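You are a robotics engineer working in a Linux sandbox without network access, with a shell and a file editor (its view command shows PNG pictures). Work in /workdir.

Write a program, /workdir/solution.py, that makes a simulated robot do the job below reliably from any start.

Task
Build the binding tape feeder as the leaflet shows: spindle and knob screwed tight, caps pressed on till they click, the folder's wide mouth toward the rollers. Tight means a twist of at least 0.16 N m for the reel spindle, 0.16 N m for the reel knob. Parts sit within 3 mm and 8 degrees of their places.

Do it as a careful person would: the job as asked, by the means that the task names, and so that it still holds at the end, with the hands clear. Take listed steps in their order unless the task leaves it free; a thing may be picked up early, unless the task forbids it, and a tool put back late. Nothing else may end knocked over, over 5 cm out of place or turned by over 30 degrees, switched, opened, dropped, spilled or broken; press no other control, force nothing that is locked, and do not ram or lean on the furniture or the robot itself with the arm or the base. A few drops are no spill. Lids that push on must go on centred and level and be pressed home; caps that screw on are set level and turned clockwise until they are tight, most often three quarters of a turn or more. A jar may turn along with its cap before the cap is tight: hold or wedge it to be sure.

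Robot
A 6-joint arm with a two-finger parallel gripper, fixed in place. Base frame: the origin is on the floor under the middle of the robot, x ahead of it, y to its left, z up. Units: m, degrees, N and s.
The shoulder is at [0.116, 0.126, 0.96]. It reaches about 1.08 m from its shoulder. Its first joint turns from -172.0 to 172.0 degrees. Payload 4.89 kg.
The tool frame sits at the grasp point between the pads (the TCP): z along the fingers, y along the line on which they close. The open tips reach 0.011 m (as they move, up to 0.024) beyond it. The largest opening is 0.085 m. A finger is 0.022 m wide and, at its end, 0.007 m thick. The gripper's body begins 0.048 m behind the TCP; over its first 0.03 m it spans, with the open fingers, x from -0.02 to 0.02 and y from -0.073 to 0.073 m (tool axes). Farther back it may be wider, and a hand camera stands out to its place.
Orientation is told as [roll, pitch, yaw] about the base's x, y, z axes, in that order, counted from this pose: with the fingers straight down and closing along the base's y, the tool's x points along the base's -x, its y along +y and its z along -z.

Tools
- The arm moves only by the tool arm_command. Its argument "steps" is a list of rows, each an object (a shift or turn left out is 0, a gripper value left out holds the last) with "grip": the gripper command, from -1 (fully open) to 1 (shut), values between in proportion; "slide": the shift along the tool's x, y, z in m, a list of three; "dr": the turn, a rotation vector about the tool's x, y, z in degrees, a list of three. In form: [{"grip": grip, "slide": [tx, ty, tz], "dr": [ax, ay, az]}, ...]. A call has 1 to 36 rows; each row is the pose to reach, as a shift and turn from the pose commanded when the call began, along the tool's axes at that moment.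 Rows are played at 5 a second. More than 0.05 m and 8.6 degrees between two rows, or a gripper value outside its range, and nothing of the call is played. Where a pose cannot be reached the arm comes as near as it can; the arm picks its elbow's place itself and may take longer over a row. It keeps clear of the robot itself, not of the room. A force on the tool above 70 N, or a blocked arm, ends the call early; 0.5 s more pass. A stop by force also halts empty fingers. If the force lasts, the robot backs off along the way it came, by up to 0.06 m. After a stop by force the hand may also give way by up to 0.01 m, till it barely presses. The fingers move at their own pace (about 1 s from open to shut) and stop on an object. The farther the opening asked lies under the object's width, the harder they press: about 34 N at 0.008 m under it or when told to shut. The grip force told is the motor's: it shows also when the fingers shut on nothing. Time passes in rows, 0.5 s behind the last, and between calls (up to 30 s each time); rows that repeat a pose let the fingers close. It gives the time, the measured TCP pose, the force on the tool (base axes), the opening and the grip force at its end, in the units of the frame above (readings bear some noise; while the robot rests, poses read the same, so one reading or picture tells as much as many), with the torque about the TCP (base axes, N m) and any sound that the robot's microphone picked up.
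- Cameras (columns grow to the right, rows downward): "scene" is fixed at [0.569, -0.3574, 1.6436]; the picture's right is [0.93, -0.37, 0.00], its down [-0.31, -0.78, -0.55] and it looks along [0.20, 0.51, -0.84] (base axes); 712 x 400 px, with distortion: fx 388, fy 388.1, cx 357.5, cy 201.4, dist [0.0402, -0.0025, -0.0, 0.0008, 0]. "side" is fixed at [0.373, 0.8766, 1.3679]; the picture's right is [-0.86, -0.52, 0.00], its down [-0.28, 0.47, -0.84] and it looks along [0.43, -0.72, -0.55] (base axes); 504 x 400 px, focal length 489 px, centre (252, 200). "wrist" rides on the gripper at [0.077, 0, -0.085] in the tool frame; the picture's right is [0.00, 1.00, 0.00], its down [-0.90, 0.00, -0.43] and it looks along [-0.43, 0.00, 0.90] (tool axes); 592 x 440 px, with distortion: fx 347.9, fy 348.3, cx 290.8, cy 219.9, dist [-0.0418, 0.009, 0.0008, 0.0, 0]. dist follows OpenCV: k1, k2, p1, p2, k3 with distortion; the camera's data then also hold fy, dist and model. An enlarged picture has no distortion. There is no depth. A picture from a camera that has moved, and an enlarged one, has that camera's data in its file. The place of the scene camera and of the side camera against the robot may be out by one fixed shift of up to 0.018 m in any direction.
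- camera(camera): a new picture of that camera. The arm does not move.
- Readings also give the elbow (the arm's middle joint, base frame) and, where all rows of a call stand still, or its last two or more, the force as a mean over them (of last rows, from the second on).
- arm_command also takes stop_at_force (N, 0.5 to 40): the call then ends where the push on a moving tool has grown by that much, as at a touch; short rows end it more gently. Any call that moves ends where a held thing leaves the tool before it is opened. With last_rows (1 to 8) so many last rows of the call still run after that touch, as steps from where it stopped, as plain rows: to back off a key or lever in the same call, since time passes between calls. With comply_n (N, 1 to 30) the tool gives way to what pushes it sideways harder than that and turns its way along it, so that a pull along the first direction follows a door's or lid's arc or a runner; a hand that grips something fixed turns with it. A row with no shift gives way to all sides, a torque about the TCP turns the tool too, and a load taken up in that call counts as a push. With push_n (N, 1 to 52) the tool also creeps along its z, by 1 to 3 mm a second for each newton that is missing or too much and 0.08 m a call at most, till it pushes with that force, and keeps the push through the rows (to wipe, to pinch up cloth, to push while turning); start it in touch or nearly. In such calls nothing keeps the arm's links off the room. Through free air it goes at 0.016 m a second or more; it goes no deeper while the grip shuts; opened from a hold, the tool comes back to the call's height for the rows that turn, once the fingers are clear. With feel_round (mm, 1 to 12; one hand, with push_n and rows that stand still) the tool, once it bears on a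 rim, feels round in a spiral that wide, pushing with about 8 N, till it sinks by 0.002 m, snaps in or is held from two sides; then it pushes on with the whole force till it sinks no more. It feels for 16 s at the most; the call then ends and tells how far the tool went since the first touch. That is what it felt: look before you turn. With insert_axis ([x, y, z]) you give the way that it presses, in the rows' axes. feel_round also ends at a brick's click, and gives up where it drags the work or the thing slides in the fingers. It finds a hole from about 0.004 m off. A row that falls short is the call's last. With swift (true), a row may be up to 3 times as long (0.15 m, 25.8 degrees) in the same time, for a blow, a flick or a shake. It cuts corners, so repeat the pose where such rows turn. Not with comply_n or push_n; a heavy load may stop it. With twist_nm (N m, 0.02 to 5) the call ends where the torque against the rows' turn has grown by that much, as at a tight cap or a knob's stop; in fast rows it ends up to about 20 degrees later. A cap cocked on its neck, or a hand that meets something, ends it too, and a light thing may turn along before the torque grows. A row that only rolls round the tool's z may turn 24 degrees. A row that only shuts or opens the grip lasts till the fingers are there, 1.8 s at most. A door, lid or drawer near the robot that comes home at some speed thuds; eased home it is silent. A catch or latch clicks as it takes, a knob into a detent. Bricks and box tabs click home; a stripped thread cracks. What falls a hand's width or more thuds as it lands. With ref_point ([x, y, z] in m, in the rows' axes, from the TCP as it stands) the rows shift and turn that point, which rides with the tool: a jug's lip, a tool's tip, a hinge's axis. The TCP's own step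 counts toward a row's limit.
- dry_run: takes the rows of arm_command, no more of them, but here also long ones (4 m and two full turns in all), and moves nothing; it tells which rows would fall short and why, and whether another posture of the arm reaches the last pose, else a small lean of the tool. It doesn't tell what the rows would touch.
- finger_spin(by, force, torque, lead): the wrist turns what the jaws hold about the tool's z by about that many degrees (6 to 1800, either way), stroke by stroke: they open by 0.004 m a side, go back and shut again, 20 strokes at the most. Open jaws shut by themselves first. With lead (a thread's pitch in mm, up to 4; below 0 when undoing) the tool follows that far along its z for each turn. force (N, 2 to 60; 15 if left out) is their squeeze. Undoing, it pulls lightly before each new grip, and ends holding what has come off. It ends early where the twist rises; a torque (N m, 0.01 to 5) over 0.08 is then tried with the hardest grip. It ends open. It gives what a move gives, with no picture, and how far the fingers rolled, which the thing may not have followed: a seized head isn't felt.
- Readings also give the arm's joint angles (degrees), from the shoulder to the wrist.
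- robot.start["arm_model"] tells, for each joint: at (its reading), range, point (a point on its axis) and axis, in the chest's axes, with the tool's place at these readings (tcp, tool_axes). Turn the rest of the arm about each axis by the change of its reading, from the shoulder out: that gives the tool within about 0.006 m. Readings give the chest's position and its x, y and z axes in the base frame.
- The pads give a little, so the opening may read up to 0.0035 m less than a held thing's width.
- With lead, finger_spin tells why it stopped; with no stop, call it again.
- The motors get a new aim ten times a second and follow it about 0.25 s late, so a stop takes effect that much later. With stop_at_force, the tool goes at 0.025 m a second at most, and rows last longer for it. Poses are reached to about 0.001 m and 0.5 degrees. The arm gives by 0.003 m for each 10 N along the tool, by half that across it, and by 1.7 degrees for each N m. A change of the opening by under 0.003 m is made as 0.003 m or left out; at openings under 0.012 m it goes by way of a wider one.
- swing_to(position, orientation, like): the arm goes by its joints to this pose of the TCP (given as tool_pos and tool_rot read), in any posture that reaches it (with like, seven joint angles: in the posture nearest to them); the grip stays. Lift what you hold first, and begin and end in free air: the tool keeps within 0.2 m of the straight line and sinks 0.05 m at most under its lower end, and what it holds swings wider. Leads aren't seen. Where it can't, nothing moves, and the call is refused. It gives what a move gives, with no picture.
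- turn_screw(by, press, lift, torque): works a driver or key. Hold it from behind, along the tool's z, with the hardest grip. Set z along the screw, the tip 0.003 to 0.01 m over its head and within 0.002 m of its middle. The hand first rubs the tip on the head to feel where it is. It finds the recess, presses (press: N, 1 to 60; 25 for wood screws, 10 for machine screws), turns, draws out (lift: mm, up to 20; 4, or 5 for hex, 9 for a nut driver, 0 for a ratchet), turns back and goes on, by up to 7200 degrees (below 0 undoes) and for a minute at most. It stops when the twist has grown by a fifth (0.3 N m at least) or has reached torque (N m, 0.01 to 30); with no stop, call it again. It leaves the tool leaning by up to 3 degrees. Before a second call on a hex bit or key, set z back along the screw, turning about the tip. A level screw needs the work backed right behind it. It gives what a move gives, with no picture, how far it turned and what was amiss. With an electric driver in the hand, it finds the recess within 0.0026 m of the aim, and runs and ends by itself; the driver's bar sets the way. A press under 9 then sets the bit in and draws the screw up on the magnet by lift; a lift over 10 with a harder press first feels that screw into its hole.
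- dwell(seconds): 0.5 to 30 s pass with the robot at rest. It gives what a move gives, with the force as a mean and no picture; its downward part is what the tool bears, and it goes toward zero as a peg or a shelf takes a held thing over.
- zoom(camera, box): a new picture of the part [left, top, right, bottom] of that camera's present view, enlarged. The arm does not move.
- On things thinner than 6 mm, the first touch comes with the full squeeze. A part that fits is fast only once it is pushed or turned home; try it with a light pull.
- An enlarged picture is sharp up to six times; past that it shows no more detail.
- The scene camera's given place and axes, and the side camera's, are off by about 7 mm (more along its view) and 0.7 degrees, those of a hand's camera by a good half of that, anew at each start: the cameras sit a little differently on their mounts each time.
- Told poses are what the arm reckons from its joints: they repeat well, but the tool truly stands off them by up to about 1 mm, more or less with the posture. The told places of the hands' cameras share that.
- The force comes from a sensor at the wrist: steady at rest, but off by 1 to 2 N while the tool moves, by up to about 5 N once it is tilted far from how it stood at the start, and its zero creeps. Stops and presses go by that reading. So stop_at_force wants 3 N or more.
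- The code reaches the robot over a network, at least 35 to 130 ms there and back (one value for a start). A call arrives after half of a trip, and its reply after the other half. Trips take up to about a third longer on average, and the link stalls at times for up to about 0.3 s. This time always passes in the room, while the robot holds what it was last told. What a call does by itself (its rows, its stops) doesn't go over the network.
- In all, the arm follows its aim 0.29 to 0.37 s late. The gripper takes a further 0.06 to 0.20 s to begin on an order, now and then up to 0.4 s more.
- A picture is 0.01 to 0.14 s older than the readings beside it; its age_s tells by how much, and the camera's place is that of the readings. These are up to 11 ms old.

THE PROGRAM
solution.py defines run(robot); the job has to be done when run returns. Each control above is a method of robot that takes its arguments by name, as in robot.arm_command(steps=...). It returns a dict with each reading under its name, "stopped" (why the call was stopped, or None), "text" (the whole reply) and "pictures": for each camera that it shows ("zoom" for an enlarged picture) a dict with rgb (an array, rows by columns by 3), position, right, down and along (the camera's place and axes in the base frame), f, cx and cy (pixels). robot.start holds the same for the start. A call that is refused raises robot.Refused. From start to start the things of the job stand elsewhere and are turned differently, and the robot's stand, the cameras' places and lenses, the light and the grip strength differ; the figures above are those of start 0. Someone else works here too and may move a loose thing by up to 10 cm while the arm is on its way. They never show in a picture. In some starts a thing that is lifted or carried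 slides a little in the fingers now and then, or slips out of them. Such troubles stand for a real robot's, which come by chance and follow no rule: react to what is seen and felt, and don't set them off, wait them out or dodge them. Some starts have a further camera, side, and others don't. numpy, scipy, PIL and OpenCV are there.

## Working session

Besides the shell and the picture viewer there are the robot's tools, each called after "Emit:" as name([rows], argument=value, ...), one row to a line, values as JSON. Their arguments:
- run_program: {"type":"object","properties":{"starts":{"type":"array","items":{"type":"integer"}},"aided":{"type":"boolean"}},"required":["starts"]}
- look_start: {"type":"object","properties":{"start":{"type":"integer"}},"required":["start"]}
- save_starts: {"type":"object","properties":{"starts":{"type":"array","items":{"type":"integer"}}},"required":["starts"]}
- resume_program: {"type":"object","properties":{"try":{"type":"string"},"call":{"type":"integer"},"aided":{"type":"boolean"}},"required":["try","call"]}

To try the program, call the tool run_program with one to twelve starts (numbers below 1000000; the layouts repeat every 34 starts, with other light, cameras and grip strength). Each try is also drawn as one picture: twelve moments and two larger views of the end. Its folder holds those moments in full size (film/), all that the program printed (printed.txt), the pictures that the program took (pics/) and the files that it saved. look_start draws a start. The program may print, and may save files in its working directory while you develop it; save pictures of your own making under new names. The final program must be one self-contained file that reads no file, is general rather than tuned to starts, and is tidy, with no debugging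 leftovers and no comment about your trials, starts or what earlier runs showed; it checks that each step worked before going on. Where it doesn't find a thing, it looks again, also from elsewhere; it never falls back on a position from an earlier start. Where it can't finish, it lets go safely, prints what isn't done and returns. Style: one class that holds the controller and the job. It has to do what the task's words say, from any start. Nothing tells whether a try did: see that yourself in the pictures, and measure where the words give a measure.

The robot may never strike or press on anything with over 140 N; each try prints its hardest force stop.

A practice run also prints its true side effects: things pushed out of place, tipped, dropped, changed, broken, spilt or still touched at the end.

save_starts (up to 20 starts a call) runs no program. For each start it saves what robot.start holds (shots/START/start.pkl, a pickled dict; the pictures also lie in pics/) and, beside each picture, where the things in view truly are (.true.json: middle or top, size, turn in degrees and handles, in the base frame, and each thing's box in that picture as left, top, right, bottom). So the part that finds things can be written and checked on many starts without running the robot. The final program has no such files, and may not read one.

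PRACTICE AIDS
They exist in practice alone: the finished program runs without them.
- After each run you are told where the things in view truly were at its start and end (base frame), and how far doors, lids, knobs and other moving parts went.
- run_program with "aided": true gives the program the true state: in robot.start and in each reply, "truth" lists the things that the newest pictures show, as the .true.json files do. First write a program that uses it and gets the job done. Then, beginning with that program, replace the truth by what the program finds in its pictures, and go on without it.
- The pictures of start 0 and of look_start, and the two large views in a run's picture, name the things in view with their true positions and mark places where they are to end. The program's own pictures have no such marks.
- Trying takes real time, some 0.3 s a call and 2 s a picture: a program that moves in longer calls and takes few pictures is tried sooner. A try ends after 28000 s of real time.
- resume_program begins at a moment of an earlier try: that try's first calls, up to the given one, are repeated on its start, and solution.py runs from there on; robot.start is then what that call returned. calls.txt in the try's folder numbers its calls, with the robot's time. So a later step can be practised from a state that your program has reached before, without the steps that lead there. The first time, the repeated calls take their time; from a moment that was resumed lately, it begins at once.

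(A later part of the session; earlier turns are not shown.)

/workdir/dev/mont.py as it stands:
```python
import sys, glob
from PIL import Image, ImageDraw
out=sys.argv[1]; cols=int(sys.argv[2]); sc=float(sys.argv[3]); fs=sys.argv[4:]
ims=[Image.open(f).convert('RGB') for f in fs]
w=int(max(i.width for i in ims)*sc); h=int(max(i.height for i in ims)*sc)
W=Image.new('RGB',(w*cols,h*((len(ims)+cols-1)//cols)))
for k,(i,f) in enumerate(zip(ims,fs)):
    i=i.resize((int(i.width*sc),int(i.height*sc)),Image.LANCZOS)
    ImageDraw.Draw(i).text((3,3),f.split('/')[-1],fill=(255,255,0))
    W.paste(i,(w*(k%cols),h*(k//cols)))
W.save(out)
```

View /workdir/dev/m.png

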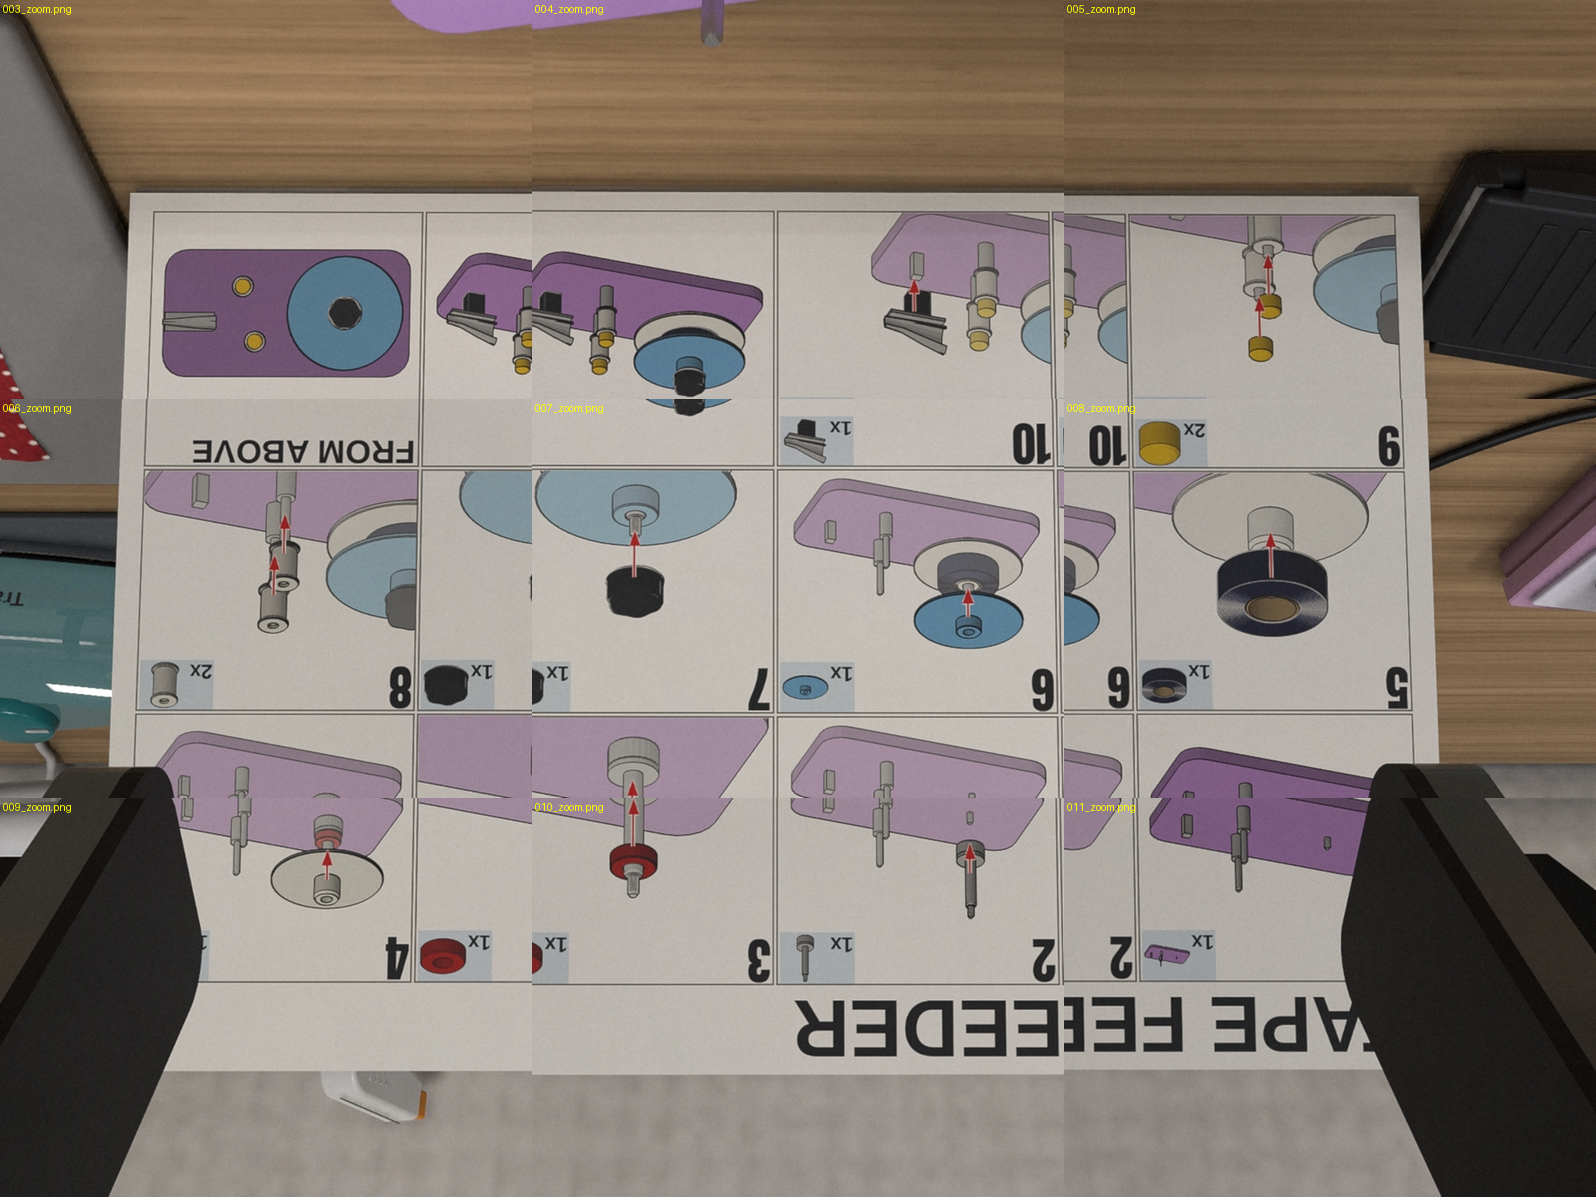

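```bash
cd /workdir
cat > dev/reach.py <<'E'
import json,numpy as np
for s in range(20):
    t=json.load(open(f'shots/{s}/pics/000_scene.true.json'))
    o=[]
    for x in t['things']:
        c=np.array(x['centre'][:2])
        if x['name']=='feeder base':
            a=np.radians(x['yaw']);u=np.array([np.cos(a),np.sin(a)])
            o.append('stud %.3f peg %.3f'%(np.linalg.norm(c-0.055*u-[.06,0]),np.linalg.norm(c+0.085*u-[.06,0])))
        elif 'tray' not in x['name']: o.append('%s %.3f'%(x['name'].split()[-1][:4],np.linalg.norm(c-[.06,0])))
    print(s,' '.join(o))
E
python3 dev/reach.py
cat > solution.py <<'E'
import numpy as np, pickle, os, time
def run(robot):
    print(os.getcwd(), os.listdir('.'), __file__ if '__file__' in globals() else None)
    print([a for a in dir(robot) if not a.startswith('_')])
    r=robot.swing_to(position=[0.78,0.16,0.95],orientation=[0,0,0])
    print(r['text'])
    t=time.time()
    r=robot.arm_command(steps=[{'slide':[0.01,0,0]}])
    print(time.time()-t,r['text'],list(r['pictures']),list(r))
    r=robot.arm_command(steps=[{'slide':[0.0,0,0]}])
    print(r['time_s'],r['tool_pos'],r['tool_rot'],list(r['pictures']))
    for d in ([0.0005,0,0],[0.0005,0,0],[-0.0005,0,0],[-0.0005,0,0],[0,0.0005,0],[0,0.0005,0],[0,-0.001,0],[0,0,0.02],[0,0,-0.02]):
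        r=robot.arm_command(steps=[{'slide':d}])
        print(d,r['time_s'],r['tool_pos'],r['tool_rot'],r['wrist_force'])
    r=robot.dwell(seconds=1)
    print(r['text'])
    t=time.time()
    r=robot.camera(camera='wrist')
    print(time.time()-t,list(r))
    t=time.time()
    r=robot.zoom(camera='wrist',box=[200,200,300,274])
    print(time.time()-t,list(r),r['text'],{k:v for k,v in r['pictures']['zoom'].items() if k!='rgb'})
    r=robot.dry_run(steps=[{'slide':[-0.1*i,0,0.15]} for i in range(1,5)])
    print(r['text'],list(r))
    for g in (-0.5,0,0.5,0.8,1):
        r=robot.arm_command(steps=[{'grip':g}])
        print(g,r['time_s'],r['finger_gap'],r['grip_force'])
E
```

```text
0 stud 0.851 peg 0.848 bush 0.708 disc 0.981 roll 0.855 disc 0.899 roll 0.827 roll 0.843 fold 0.716 spin 0.808 knob 0.815 cap 0.733 cap 0.749
1 stud 0.825 peg 0.805 bush 0.732 disc 0.930 roll 0.805 disc 0.858 roll 0.855 roll 0.872 fold 0.742 spin 0.831 knob 0.840 cap 0.761 cap 0.779
2 stud 0.848 peg 0.799 bush 0.721 disc 0.964 roll 0.839 disc 0.886 roll 0.836 roll 0.850 fold 0.727 spin 0.821 knob 0.826 cap 0.740 cap 0.755
3 stud 0.898 peg 0.904 bush 0.769 disc 0.959 roll 0.836 disc 0.900 roll 0.899 roll 0.919 fold 0.784 spin 0.868 knob 0.880 cap 0.807 cap 0.828
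4 stud 0.864 peg 0.871 bush 0.776 disc 0.984 roll 0.861 disc 0.921 roll 0.901 roll 0.919 fold 0.788 spin 0.876 knob 0.886 cap 0.808 cap 0.826
5 stud 0.759 peg 0.729 bush 0.636 disc 0.822 roll 0.698 disc 0.750 roll 0.770 roll 0.792 fold 0.654 spin 0.735 knob 0.749 cap 0.681 cap 0.704
6 stud 0.892 peg 0.895 bush 0.769 disc 0.960 roll 0.839 disc 0.908 roll 0.905 roll 0.928 fold 0.789 spin 0.866 knob 0.884 cap 0.816 cap 0.839
7 stud 0.926 peg 0.887 bush 0.761 disc 0.994 roll 0.869 disc 0.921 roll 0.876 roll 0.889 fold 0.766 spin 0.861 knob 0.865 cap 0.780 cap 0.794
8 stud 0.926 peg 0.882 bush 0.775 disc 1.038 roll 0.913 disc 0.961 roll 0.881 roll 0.891 fold 0.775 spin 0.874 knob 0.875 cap 0.784 cap 0.794
9 stud 0.852 peg 0.837 bush 0.720 disc 0.937 roll 0.814 disc 0.877 roll 0.848 roll 0.866 fold 0.733 spin 0.819 knob 0.830 cap 0.755 cap 0.776
10 stud 0.889 peg 0.853 bush 0.722 disc 1.005 roll 0.880 disc 0.913 roll 0.820 roll 0.827 fold 0.717 spin 0.821 knob 0.817 cap 0.722 cap 0.729
11 stud 0.906 peg 0.873 bush 0.772 disc 0.992 roll 0.868 disc 0.928 roll 0.896 roll 0.913 fold 0.783 spin 0.872 knob 0.881 cap 0.802 cap 0.820
12 stud 0.855 peg 0.822 bush 0.681 disc 1.000 roll 0.875 disc 0.912 roll 0.776 roll 0.782 fold 0.675 spin 0.780 knob 0.775 cap 0.678 cap 0.684
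13 stud 0.778 peg 0.762 bush 0.675 disc 0.888 roll 0.763 disc 0.819 roll 0.796 roll 0.812 fold 0.684 spin 0.775 knob 0.782 cap 0.700 cap 0.717
14 stud 0.804 peg 0.798 bush 0.686 disc 0.866 roll 0.742 disc 0.804 roll 0.817 roll 0.838 fold 0.702 spin 0.784 knob 0.798 cap 0.727 cap 0.749
15 stud 0.755 peg 0.748 bush 0.628 disc 0.857 roll 0.732 disc 0.783 roll 0.753 roll 0.772 fold 0.639 spin 0.727 knob 0.737 cap 0.661 cap 0.681
16 stud 0.850 peg 0.807 bush 0.671 disc 0.985 roll 0.859 disc 0.900 roll 0.764 roll 0.769 fold 0.663 spin 0.770 knob 0.763 cap 0.665 cap 0.670
17 stud 0.796 peg 0.759 bush 0.615 disc 0.949 roll 0.825 disc 0.857 roll 0.722 roll 0.734 fold 0.615 spin 0.714 knob 0.715 cap 0.626 cap 0.638
18 stud 0.866 peg 0.850 bush 0.730 disc 0.959 roll 0.834 disc 0.889 roll 0.843 roll 0.856 fold 0.735 spin 0.830 knob 0.834 cap 0.747 cap 0.761
19 stud 0.870 peg 0.840 bush 0.728 disc 0.929 roll 0.806 disc 0.870 roll 0.851 roll 0.868 fold 0.739 spin 0.828 knob 0.837 cap 0.758 cap 0.775
```

Emit:
run_program(starts=[0], aided=true)

```text
start 0: the program ran to its end; ended at 21 s after 21 calls; force stops 0; side effects: none; picture: runs/005_start0/film.png
truly, at the start (base frame, m): feeder base middle [0.89, 0.169, 0.786], turned -81.0 degrees; nylon bush middle [0.767, -0.043, 0.759], turned -90.0 degrees; lower disc middle [0.872, 0.55, 0.767], turned -93.0 degrees; binding tape roll middle [0.768, 0.48, 0.765], turned -93.0 degrees; upper disc middle [0.865, 0.4, 0.762], turned -93.0 degrees; guide roller middle [0.867, -0.182, 0.768], turned -90.0 degrees; guide roller middle [0.867, -0.242, 0.768], turned -90.0 degrees; tape folder middle [0.767, -0.115, 0.779], turned -90.0 degrees; reel spindle middle [0.867, -0.042, 0.792], turned -90.0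 degrees; reel knob middle [0.867, -0.112, 0.763], turned -90.0 degrees; roller cap middle [0.767, -0.193, 0.76], turned -90.0 degrees; roller cap middle [0.767, -0.248, 0.76], turned -90.0 degrees
truly, at the end (base frame, m): feeder base middle [0.89, 0.169, 0.786], turned -81.0 degrees; nylon bush middle [0.767, -0.043, 0.759], turned -90.0 degrees; lower disc middle [0.872, 0.55, 0.767], turned -93.0 degrees; binding tape roll middle [0.768, 0.48, 0.765], turned -93.0 degrees; upper disc middle [0.865, 0.4, 0.762], turned -93.0 degrees; guide roller middle [0.867, -0.182, 0.768], turned -90.0 degrees; guide roller middle [0.867, -0.242, 0.768], turned -90.0 degrees; tape folder middle [0.767, -0.115, 0.779], turned -90.0 degrees; reel spindle middle [0.867, -0.042, 0.792], turned -90.0 degrees; reel knob middle [0.867, -0.112, 0.763], turned -90.0 degrees; roller cap middle [0.767, -0.193, 0.76], turned -90.0 degrees; roller cap middle [0.767, -0.248, 0.76], turned -90.0 degrees; roller tray middle [0.812, -0.147, 0.756], turned -90.0 degrees; tape feeder leaflet middle [1.135, 0.165, 0.883], turned -90.0 degrees; reel tray middle [0.828, 0.477, 0.756], turned -93.0 degrees; sewing pedal middle [1.06, 0.457, 0.785], turned to -0.0 degrees (shut 0.0, open 11.0)
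truly, parts that move: sewing pedal turns from 0 (shut) to 11 (open) degrees: -0 at the start, -0 to -0 on the way, -0 at the end
]
wrist_force: [-0.1, 0.3, 0.2]
wrist_torque: [-0.05, -0.01, 0.0]
finger_gap: 0.0853
grip_force: 0.1
joint angles: [2.0, 34.6, 0.0, 72.9, 107.6, 89.9, 2.1]
elbow: [0.301, 0.016, 1.3099]
joints allow a turn about the tool's z of: [170.0, -170.0]
chest position: [0.0, -0.0001, 0.96]
chest axes: [[1.0, 0.0, 0.0], [0.0, 1.0, 0.0], [0.0, 0.0, 1.0]] [] ['stopped', 'text', 'time_s', 'tool_pos', 'tool_rot', 'wrist_force', 'wrist_torque', 'finger_gap', 'grip_force', 'joint angles', 'elbow', "joints allow a turn about the tool's z of", 'chest position', 'chest axes', 'truth', 'pictures']
4.0 [0.7699, 0.1597, 0.9494] [0.0, 0.0, -0.1] []
[0.0005, 0, 0] 4.9 [0.7699, 0.1597, 0.9494] [0.0, 0.0, -0.1] [0.0, 0.0, -0.1]
[0.0005, 0, 0] 5.9 [0.7691, 0.1602, 0.9506] [0.0, 0.0, -0.1] [-0.3, 0.1, -0.3]
[-0.0005, 0, 0] 6.9 [0.7691, 0.1602, 0.9506] [0.0, 0.0, -0.1] [0.0, 0.1, -0.4]
[-0.0005, 0, 0] 7.8 [0.7699, 0.1596, 0.9505] [0.0, 0.0, -0.1] [-0.2, 0.3, -0.1]
[0, 0.0005, 0] 8.7 [0.7705, 0.1608, 0.9506] [0.0, 0.0, -0.1] [-0.2, -0.2, 0.0]
[0, 0.0005, 0] 9.6 [0.7705, 0.1608, 0.9505] [0.0, 0.0, -0.1] [-0.1, -0.1, -0.2]
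[0, -0.001, 0] 10.5 [0.7701, 0.1598, 0.9504] [0.1, 0.0, -0.1] [-0.1, 0.0, -0.2]
[0, 0, 0.02] 11.5 [0.7699, 0.16, 0.9302] [0.0, 0.1, -0.1] [-0.3, 0.0, 0.4]
[0, 0, -0.02] 12.4 [0.7702, 0.16, 0.95] [0.0, 0.0, -0.1] [-0.4, 0.2, 0.1]
time_s: 14.0
tool_pos: [0.7702, 0.16, 0.95]
tool_rot: [0.0, 0.0, -0.1]
wrist_force: [-0.1, 0.1, 0.0]
mean force: [-0.16, 0.26, 0.06]
wrist_torque: [-0.01, -0.03, 0.0]
finger_gap: 0.0853
grip_force: 0.0
joint angles: [2.1, 34.6, 0.0, 72.8, 107.4, 90.0, 2.1]
elbow: [0.301, 0.0162, 1.31]
chest position: [0.0, -0.0001, 0.96]
chest axes: [[1.0, 0.0, 0.0], [0.0, 1.0, 0.0], [0.0, 0.0, 1.0]]
0.48212599754333496 ['stopped', 'text', 'taken', 'truth', 'pictures']
0.3955729007720947 ['stopped', 'text', '5.90 times; it has an f, cx and cy of its own', 'truth', 'pictures'] 5.90 times; it has an f, cx and cy of its own {'position': array([0.6941, 0.1604, 1.0356]), 'right': array([0.0018, 1.    , 0.002 ]), 'down': array([ 0.9034, -0.0025,  0.4289]), 'along': array([ 0.4289,  0.001 , -0.9034]), 'f': 2051.6, 'cx': 537.4, 'cy': 120.8, 'age_s': 0.108}
would fall short: row 3, 4 (row 3: joint 3 at its end (1 is at the shoulder); short by 0.101 m and 0.0 degrees; no clear posture reaches the last pose from here) ['stopped', 'text', 'would fall short', 'truth', 'pictures']
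-0.5 15.6 0.0645 0.1
0 16.9 0.0424 0.0
0.5 18.3 0.0212 0.1
0.8 19.4 0.0088 0.0
1 20.5 0.0 27.1
```

```bash
cd /workdir; head -c 2500 runs/005_start0/printed.txt; ls runs/005_start0
```

```text
/workdir/runs/005_start0 ['.link', 'solution.py', 'printed.txt', 'pics'] solution.py
['Refused', 'start']
time_s: 2.1
tool_pos: [0.78, 0.1605, 0.9498]
tool_rot: [-0.1, 0.2, -0.1]
wrist_force: [0.1, -0.3, 0.1]
wrist_torque: [0.03, 0.01, 0.0]
finger_gap: 0.0853
grip_force: 0.0
joint angles: [2.1, 36.1, 0.0, 70.4, 106.2, 90.1, 2.2]
elbow: [0.3101, 0.016, 1.303]
chest position: [0.0001, -0.0, 0.96]
chest axes: [[1.0, 0.0002, 0.0], [-0.0002, 1.0, 0.0], [0.0, 0.0, 1.0]]
0.22972917556762695 time_s: 3.1
tool_pos: [0.7698, 0.1597, 0.9493]
tool_rot: [0.1, 0.0, -0.1]
wrist_force: [-0.1, 0.3, 0.2]
wrist_torque: [-0.05, -0.01, 0.0]
finger_gap: 0.0853
grip_force: 0.1
joint angles: [2.0, 34.6, 0.0, 72.9, 107.6, 89.9, 2.1]
elbow: [0.301, 0.016, 1.3099]
joints allow a turn about the tool's z of: [170.0, -170.0]
chest position: [0.0, -0.0001, 0.96]
chest axes: [[1.0, 0.0, 0.0], [0.0, 1.0, 0.0], [0.0, 0.0, 1.0]] [] ['stopped', 'text', 'time_s', 'tool_pos', 'tool_rot', 'wrist_force', 'wrist_torque', 'finger_gap', 'grip_force', 'joint angles', 'elbow', "joints allow a turn about the tool's z of", 'chest position', 'chest axes', 'truth', 'pictures']
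4.0 [0.7699, 0.1597, 0.9494] [0.0, 0.0, -0.1] []
[0.0005, 0, 0] 4.9 [0.7699, 0.1597, 0.9494] [0.0, 0.0, -0.1] [0.0, 0.0, -0.1]
[0.0005, 0, 0] 5.9 [0.7691, 0.1602, 0.9506] [0.0, 0.0, -0.1] [-0.3, 0.1, -0.3]
[-0.0005, 0, 0] 6.9 [0.7691, 0.1602, 0.9506] [0.0, 0.0, -0.1] [0.0, 0.1, -0.4]
[-0.0005, 0, 0] 7.8 [0.7699, 0.1596, 0.9505] [0.0, 0.0, -0.1] [-0.2, 0.3, -0.1]
[0, 0.0005, 0] 8.7 [0.7705, 0.1608, 0.9506] [0.0, 0.0, -0.1] [-0.2, -0.2, 0.0]
[0, 0.0005, 0] 9.6 [0.7705, 0.1608, 0.9505] [0.0, 0.0, -0.1] [-0.1, -0.1, -0.2]
[0, -0.001, 0] 10.5 [0.7701, 0.1598, 0.9504] [0.1, 0.0, -0.1] [-0.1, 0.0, -0.2]
[0, 0, 0.02] 11.5 [0.7699, 0.16, 0.9302] [0.0, 0.1, -0.1] [-0.3, 0.0, 0.4]
[0, 0, -0.02] 12.4 [0.7702, 0.16, 0.95] [0.0, 0.0, -0.1] [-0.4, 0.2, 0.1]
time_s: 14.0
tool_pos: [0.7702, 0.16, 0.95]
tool_rot: [0.0, 0.0, -0.1]
wrist_force: [-0.1, 0.1, 0.0]
mean force: [-0.16, 0.26, 0.06]
wrist_torque: [-0.01, -0.03, 0.0]
finger_gap: 0.0853
grip_force: 0.0
joint angles: [2.1, 34.6, 0.0, 72.8, 107.4, 90.0, 2.1]
elbow: [0.301, 0.0162, 1.31]
chest position: [0.0, -0.0001, 0.96]
chest axes: [[1.0, 0.0, 0.0], [0.0, 1.0, 0.0], [0.0, 0.0, 1.0]]
0.48212599754333496 ['stopped', 'text', 'taken', 'truth', 'pictures']
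0.3955729007720947 ['stopped', 'text', '5.90 times; it has an f, cx and cy of its own', 'truth', 'pictures'] 5.90 times; it has an f, cx and cy calls.txt
film
film.png
pics
printed.txt
solution.py
```

```bash
cd /workdir; cat > dev/rb.py <<'E'
import numpy as np, pickle, time
from scipy.spatial.transform import Rotation as Rot
R0=np.diag([-1.,1,-1])
def rot(roll=0,pitch=0,yaw=0): return Rot.from_euler('xyz',[roll,pitch,yaw],degrees=True).as_matrix()@R0
def rpy(R): return Rot.from_matrix(R@R0).as_euler('xyz',degrees=True)
CAM=np.array([0.077,0,-0.085])
def proj(pic,P):
    P=np.asarray(P,float)-pic['position']
    z=P@pic['along']; x=P@pic['right']/z; y=P@pic['down']/z
    if 'dist' in pic:
        k1,k2,p1,p2,k3=pic['dist']; r2=x*x+y*y; g=1+r2*(k1+r2*(k2+r2*k3))
        x,y=x*g+2*p1*x*y+p2*(r2+2*x*x),y*g+p1*(r2+2*y*y)+2*p2*x*y
    return np.stack([pic['f']*x+pic['cx'],pic.get('fy',pic['f'])*y+pic['cy']],-1)
class Arm:
    def __init__(s,robot):
        s.r=robot; s.last=robot.start; s.take(robot.start); s.p=s.pos.copy(); s.R=s.Rm.copy(); s.log=[]
        s.w=None
    def take(s,r):
        s.last=r
        if 'tool_pos' in r:
            s.pos=np.array(r['tool_pos']); s.Rm=rot(*r['tool_rot']); s.gap=r['finger_gap']; s.F=np.array(r['wrist_force']); s.T=np.array(r['wrist_torque'])
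        return r
    def show(s,tag=''):
        r=s.last
        std=('stopped','text','time_s','tool_pos','tool_rot','wrist_force','wrist_torque','finger_gap','grip_force','joint angles','elbow',"joints allow a turn about the tool's z of",'chest position','chest axes','truth','pictures')
        print(tag,r.get('time_s'),'pos',r.get('tool_pos'),r.get('tool_rot'),'F',r.get('wrist_force'),'T',r.get('wrist_torque'),'gap',r.get('finger_gap'),r.get('grip_force'),r['stopped'] or '',{k:v for k,v in r.items() if k not in std} or '')
    def sync(s): s.p=s.pos.copy(); s.R=s.Rm.copy()
    def go(s,p=None,R=None,grip=None,step=0.045,astep=8,hold=0,**kw):
        p=s.p if p is None else np.array(p,float); R=s.R if R is None else R
        while True:
            d=s.R.T@(p-s.p); rv=Rot.from_matrix(s.R.T@R).as_rotvec(degrees=True)
            n=max(1,int(np.ceil(max(np.linalg.norm(d)/step,np.linalg.norm(rv)/astep)-1e-9)))
            m=min(n,36-hold)
            rows=[{'slide':(d*i/n).tolist(),'dr':(rv*i/n).tolist()} for i in range(1,m+1)]
            if m==n: rows+=[dict(rows[-1]) for _ in range(hold)]
            if grip is not None: rows[0]['grip']=grip
            r=s.take(s.r.arm_command(steps=rows,**kw))
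            if r['stopped'] or 'push_n' in kw or 'comply_n' in kw: s.sync(); return r
            s.p=s.p+s.R@d*m/n; s.R=s.R@Rot.from_rotvec(rv*m/n,degrees=True).as_matrix()
            if m==n: return r
    def grip(s,w,hold=0): return s.go(grip=float(np.clip(1-2*w/0.085,-1,1)),hold=hold)
    def swing(s,p,R):
        r=s.take(s.r.swing_to(position=list(map(float,p)),orientation=rpy(R).tolist())); s.p=np.array(p,float); s.R=R; return r
    def keep(s,pic,tag):
        q=dict(pic); q.update(tag=tag,tool_pos=s.pos.copy(),tool_R=s.Rm.copy(),gap=s.gap); s.log.append(q); return q
    def cam(s,tag='',name='wrist'):
        r=s.r.camera(camera=name); s.truth=r.get('truth'); s.w=r['pictures'][name]; return s.keep(s.w,tag)
    def wcam(s):
        w=s.r.start['pictures'].get('wrist') or s.w
        a=np.array([-0.4290,0,0.9033]);d=np.array([-0.9033,0,-0.4290])
        return dict(w,position=s.pos+s.Rm@CAM,right=s.Rm[:,1],down=s.Rm@d,along=s.Rm@a)
    def zoom(s,P,z=6,tag='',name='wrist'):
        w=s.wcam() if name=='wrist' else s.r.start['pictures'][name]
        H,W=w['rgb'].shape[:2]; u,v=proj(w,P); a,b=W/z/2,H/z/2
        u=np.clip(u,a,W-a); v=np.clip(v,b,H-b)
        r=s.r.zoom(camera=name,box=[float(u-a),float(v-b),float(u+a),float(v+b)])
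        return s.keep(r['pictures']['zoom'],tag)
    def save(s,f='log.pkl'): pickle.dump(s.log,open(f,'wb'))
def truth(robot,name): return [t for t in robot.start['truth'] if t['name']==name]
E
cat > solution.py <<'E'
import sys; sys.path.insert(0,'/workdir/dev')
from rb import *
def run(robot):
    a=Arm(robot)
    b=truth(robot,'feeder base')[0]; c=np.array(b['centre']); 
    a.swing([c[0]-0.03,c[1],0.95],rot())
    a.cam('base')
    for yaw in (-90,-45,0,45,90):
        for z in (0.86,0.92):
            a.go([c[0],c[1]-0.02,z],rot(yaw=yaw),hold=2); a.show()
            a.zoom([c[0],c[1]-0.03,0.785],2.2,'base')
    for pitch,roll in ((-30,0),(0,25),(0,-25),(20,0)):
        R=rot(roll,pitch,0)
        a.go(np.array([c[0],c[1]-0.02,0.785])-R[:,2]*0.1,R,hold=2); a.show()
        a.zoom([c[0],c[1]-0.03,0.785],2.2,'base')
    a.go([c[0]-0.03,c[1],0.95],rot())
    for n in ('reel spindle','reel knob','guide roller','roller cap','tape folder','nylon bush','upper disc','binding tape roll','lower disc'):
        t=truth(robot,n)[0]; p=np.array(t['centre'])
        for pitch,yaw in ((0,0),(-35,0),(-35,70)):
            R=rot(0,pitch,yaw)
            a.go(p-R[:,2]*0.11+[0,0,0.02],R,hold=2); a.show(n)
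            a.zoom(p,min(6,0.19/max(t['size'])),n)
        a.go(a.p*[1,1,0]+[0,0,0.93],rot())
    a.save()
E
```

```text
(no output)
```

Emit:
run_program(starts=[15], aided=true)

```text
start 15: the program ran to its end; ended at 128 s after 94 calls; force stops 0; side effects: none; picture: runs/006_start15/film.png
truly, at the start (base frame, m): feeder base middle [0.8, 0.115, 0.786], turned -85.0 degrees; nylon bush middle [0.683, -0.076, 0.759], turned -91.0 degrees; lower disc middle [0.77, 0.48, 0.767], turned -90.0 degrees; binding tape roll middle [0.67, 0.405, 0.765], turned -90.0 degrees; upper disc middle [0.77, 0.33, 0.762], turned -90.0 degrees; guide roller middle [0.781, -0.218, 0.768], turned -91.0 degrees; guide roller middle [0.78, -0.278, 0.768], turned -91.0 degrees; tape folder middle [0.682, -0.148, 0.779], turned -91.0 degrees; reel spindle middle [0.783, -0.078, 0.792], turned -91.0 degrees; reel knob middle [0.782, -0.148, 0.763], turned -91.0 degrees; roller cap middle [0.681, -0.226, 0.76], turned -91.0 degrees; roller cap middle [0.68, -0.281, 0.76], turned -91.0 degrees
truly, at the end (base frame, m): feeder base middle [0.8, 0.115, 0.786], turned -85.0 degrees; nylon bush middle [0.683, -0.076, 0.759], turned -91.0 degrees; lower disc middle [0.77, 0.48, 0.767], turned -90.0 degrees; binding tape roll middle [0.67, 0.405, 0.765], turned -90.0 degrees; upper disc middle [0.77, 0.33, 0.762], turned -90.0 degrees; guide roller middle [0.781, -0.218, 0.768], turned -91.0 degrees; guide roller middle [0.78, -0.278, 0.768], turned -91.0 degrees; tape folder middle [0.682, -0.148, 0.779], turned -91.0 degrees; reel spindle middle [0.783, -0.078, 0.792], turned -91.0 degrees; reel knob middle [0.782, -0.148, 0.763], turned -91.0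 degrees; roller cap middle [0.681, -0.226, 0.76], turned -91.0 degrees; roller cap middle [0.68, -0.281, 0.76], turned -91.0 degrees; reel tray middle [0.73, 0.405, 0.756], turned -90.0 degrees; marking chalk middle [0.729, 0.6, 0.753], turned -2.0 degrees; sewing pedal middle [0.96, 0.407, 0.785], turned to -0.0 degrees (shut 0.0, open 11.0); foot control middle [0.96, 0.4, 0.758], turned -90.0 degrees
truly, parts that move: sewing pedal turns from 0 (shut) to 11 (open) degrees: -0 at the start, -0 to -0 on the way, -0 at the end
os [0.6594, -0.2849, 0.87] [0.0, -35.2, 69.9] F [1.0, 0.1, 0.1] T [-0.04, 0.11, 0.08] gap 0.0851 0.1  {'mean force': [0.73, -0.03, 0.07]}
tape folder 77.6 pos [0.6817, -0.1478, 0.9095] [0.1, -0.1, -0.1] F [0.6, -0.9, -0.3] T [0.09, 0.07, 0.0] gap 0.0851 0.1  {'mean force': [0.59, -0.13, -0.35]}
tape folder 79.8 pos [0.6191, -0.1481, 0.8894] [0.1, -35.1, -0.2] F [1.5, -2.0, 0.6] T [0.2, 0.23, 0.17] gap 0.0851 0.1  {'mean force': [1.32, -1.64, 1.02]}
tape folder 82.8 pos [0.6599, -0.2069, 0.8895] [0.3, -35.2, 69.9] F [-0.2, 0.2, 0.0] T [-0.05, -0.04, -0.04] gap 0.0851 0.1  {'mean force': [-0.45, 0.2, -0.11]}
nylon bush 87.7 pos [0.6827, -0.0759, 0.8888] [-0.1, 0.1, 0.0] F [0.2, -0.4, 0.0] T [0.05, 0.01, 0.0] gap 0.0851 0.1  {'mean force': [0.39, 0.32, -0.17]}
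nylon bush 89.9 pos [0.6198, -0.0754, 0.8699] [0.0, -35.0, 0.0] F [2.2, -1.2, 0.1] T [0.09, 0.24, 0.08] gap 0.0851 0.1  {'mean force': [1.7, -0.79, 0.91]}
nylon bush 92.9 pos [0.6612, -0.1347, 0.8696] [0.2, -35.1, 70.0] F [0.3, 0.2, -0.2] T [-0.04, 0.03, 0.01] gap 0.0851 0.1  {'mean force': [0.23, 0.11, -0.26]}
upper disc 99.1 pos [0.7701, 0.3302, 0.8921] [0.0, 0.0, 0.1] F [0.6, -0.2, 0.1] T [0.01, 0.06, 0.0] gap 0.0851 0.1  {'mean force': [0.56, 0.51, 0.27]}
upper disc 101.3 pos [0.7069, 0.3308, 0.8723] [0.0, -34.9, 0.2] F [1.5, -1.2, 0.4] T [0.1, 0.21, 0.08] gap 0.0851 0.0  {'mean force': [1.15, -1.41, 0.99]}
upper disc 104.3 pos [0.7487, 0.2715, 0.8727] [0.3, -35.0, 69.7] F [0.0, -0.4, 0.2] T [0.03, 0.0, 0.0] gap 0.0851 0.1  {'mean force': [0.28, 0.03, 0.21]}
binding tape roll 109.1 pos [0.6702, 0.4055, 0.8951] [-0.2, -0.1, -0.1] F [0.6, -0.4, -0.2] T [0.05, 0.09, 0.0] gap 0.0851 0.1  {'mean force': [0.38, 0.1, -0.16]}
binding tape roll 111.4 pos [0.6069, 0.4055, 0.8755] [-0.2, -35.1, 0.3] F [1.7, -1.2, 1.4] T [0.09, 0.31, 0.1] gap 0.0851 0.1  {'mean force': [1.57, -1.4, 1.51]}
binding tape roll 114.4 pos [0.6487, 0.3456, 0.8759] [0.0, -34.9, 69.8] F [0.7, -0.2, 0.3] T [-0.02, 0.08, 0.05] gap 0.0851 0.0  {'mean force': [0.51, -0.1, -0.08]}
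lower disc 119.5 pos [0.77, 0.4801, 0.8981] [0.0, -0.2, 0.1] F [1.0, -0.6, 0.1] T [0.07, 0.12, 0.0] gap 0.0851 0.0  {'mean force': [1.16, -0.02, -0.02]}
lower disc 121.7 pos [0.7071, 0.4801, 0.878] [-0.2, -35.0, 0.3] F [1.6, -1.0, -0.1] T [0.09, 0.19, 0.09] gap 0.0851 0.1  {'mean force': [1.35, -1.51, 0.46]}
lower disc 124.7 pos [0.7484, 0.4212, 0.8777] [-0.1, -35.1, 70.2] F [0.1, 0.3, -0.5] T [-0.01, 0.0, -0.01] gap 0.0851 0.1  {'mean force': [0.18, 0.33, -0.66]}
```

```bash
cd /workdir; ls runs/006_start15/pics | grep zoom.png | tr '\n' ' '; f=($(ls runs/006_start15/pics/*zoom.png)); python3 dev/mont.py dev/m.png 3 0.9 ${f[0]} ${f[4]} ${f[8]} ${f[10]} ${f[11]} ${f[13]};  python3 dev/mont.py dev/m2.png 3 0.9 ${f[@]:14:9}; python3 dev/mont.py dev/m3.png 3 0.9 ${f[@]:23:9}
```

```text
005_zoom.png 007_zoom.png 009_zoom.png 012_zoom.png 014_zoom.png 016_zoom.png 019_zoom.png 021_zoom.png 023_zoom.png 026_zoom.png 028_zoom.png 031_zoom.png 033_zoom.png 035_zoom.png 039_zoom.png 042_zoom.png 044_zoom.png 048_zoom.png 050_zoom.png 053_zoom.png 056_zoom.png 059_zoom.png 061_zoom.png 065_zoom.png 067_zoom.png 070_zoom.png 073_zoom.png 076_zoom.png 078_zoom.png 082_zoom.png 084_zoom.png 087_zoom.png 091_zoom.png 093_zoom.png 096_zoom.png 099_zoom.png 102_zoom.png 104_zoom.png 108_zoom.png 110_zoom.png 113_zoom.png 
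```

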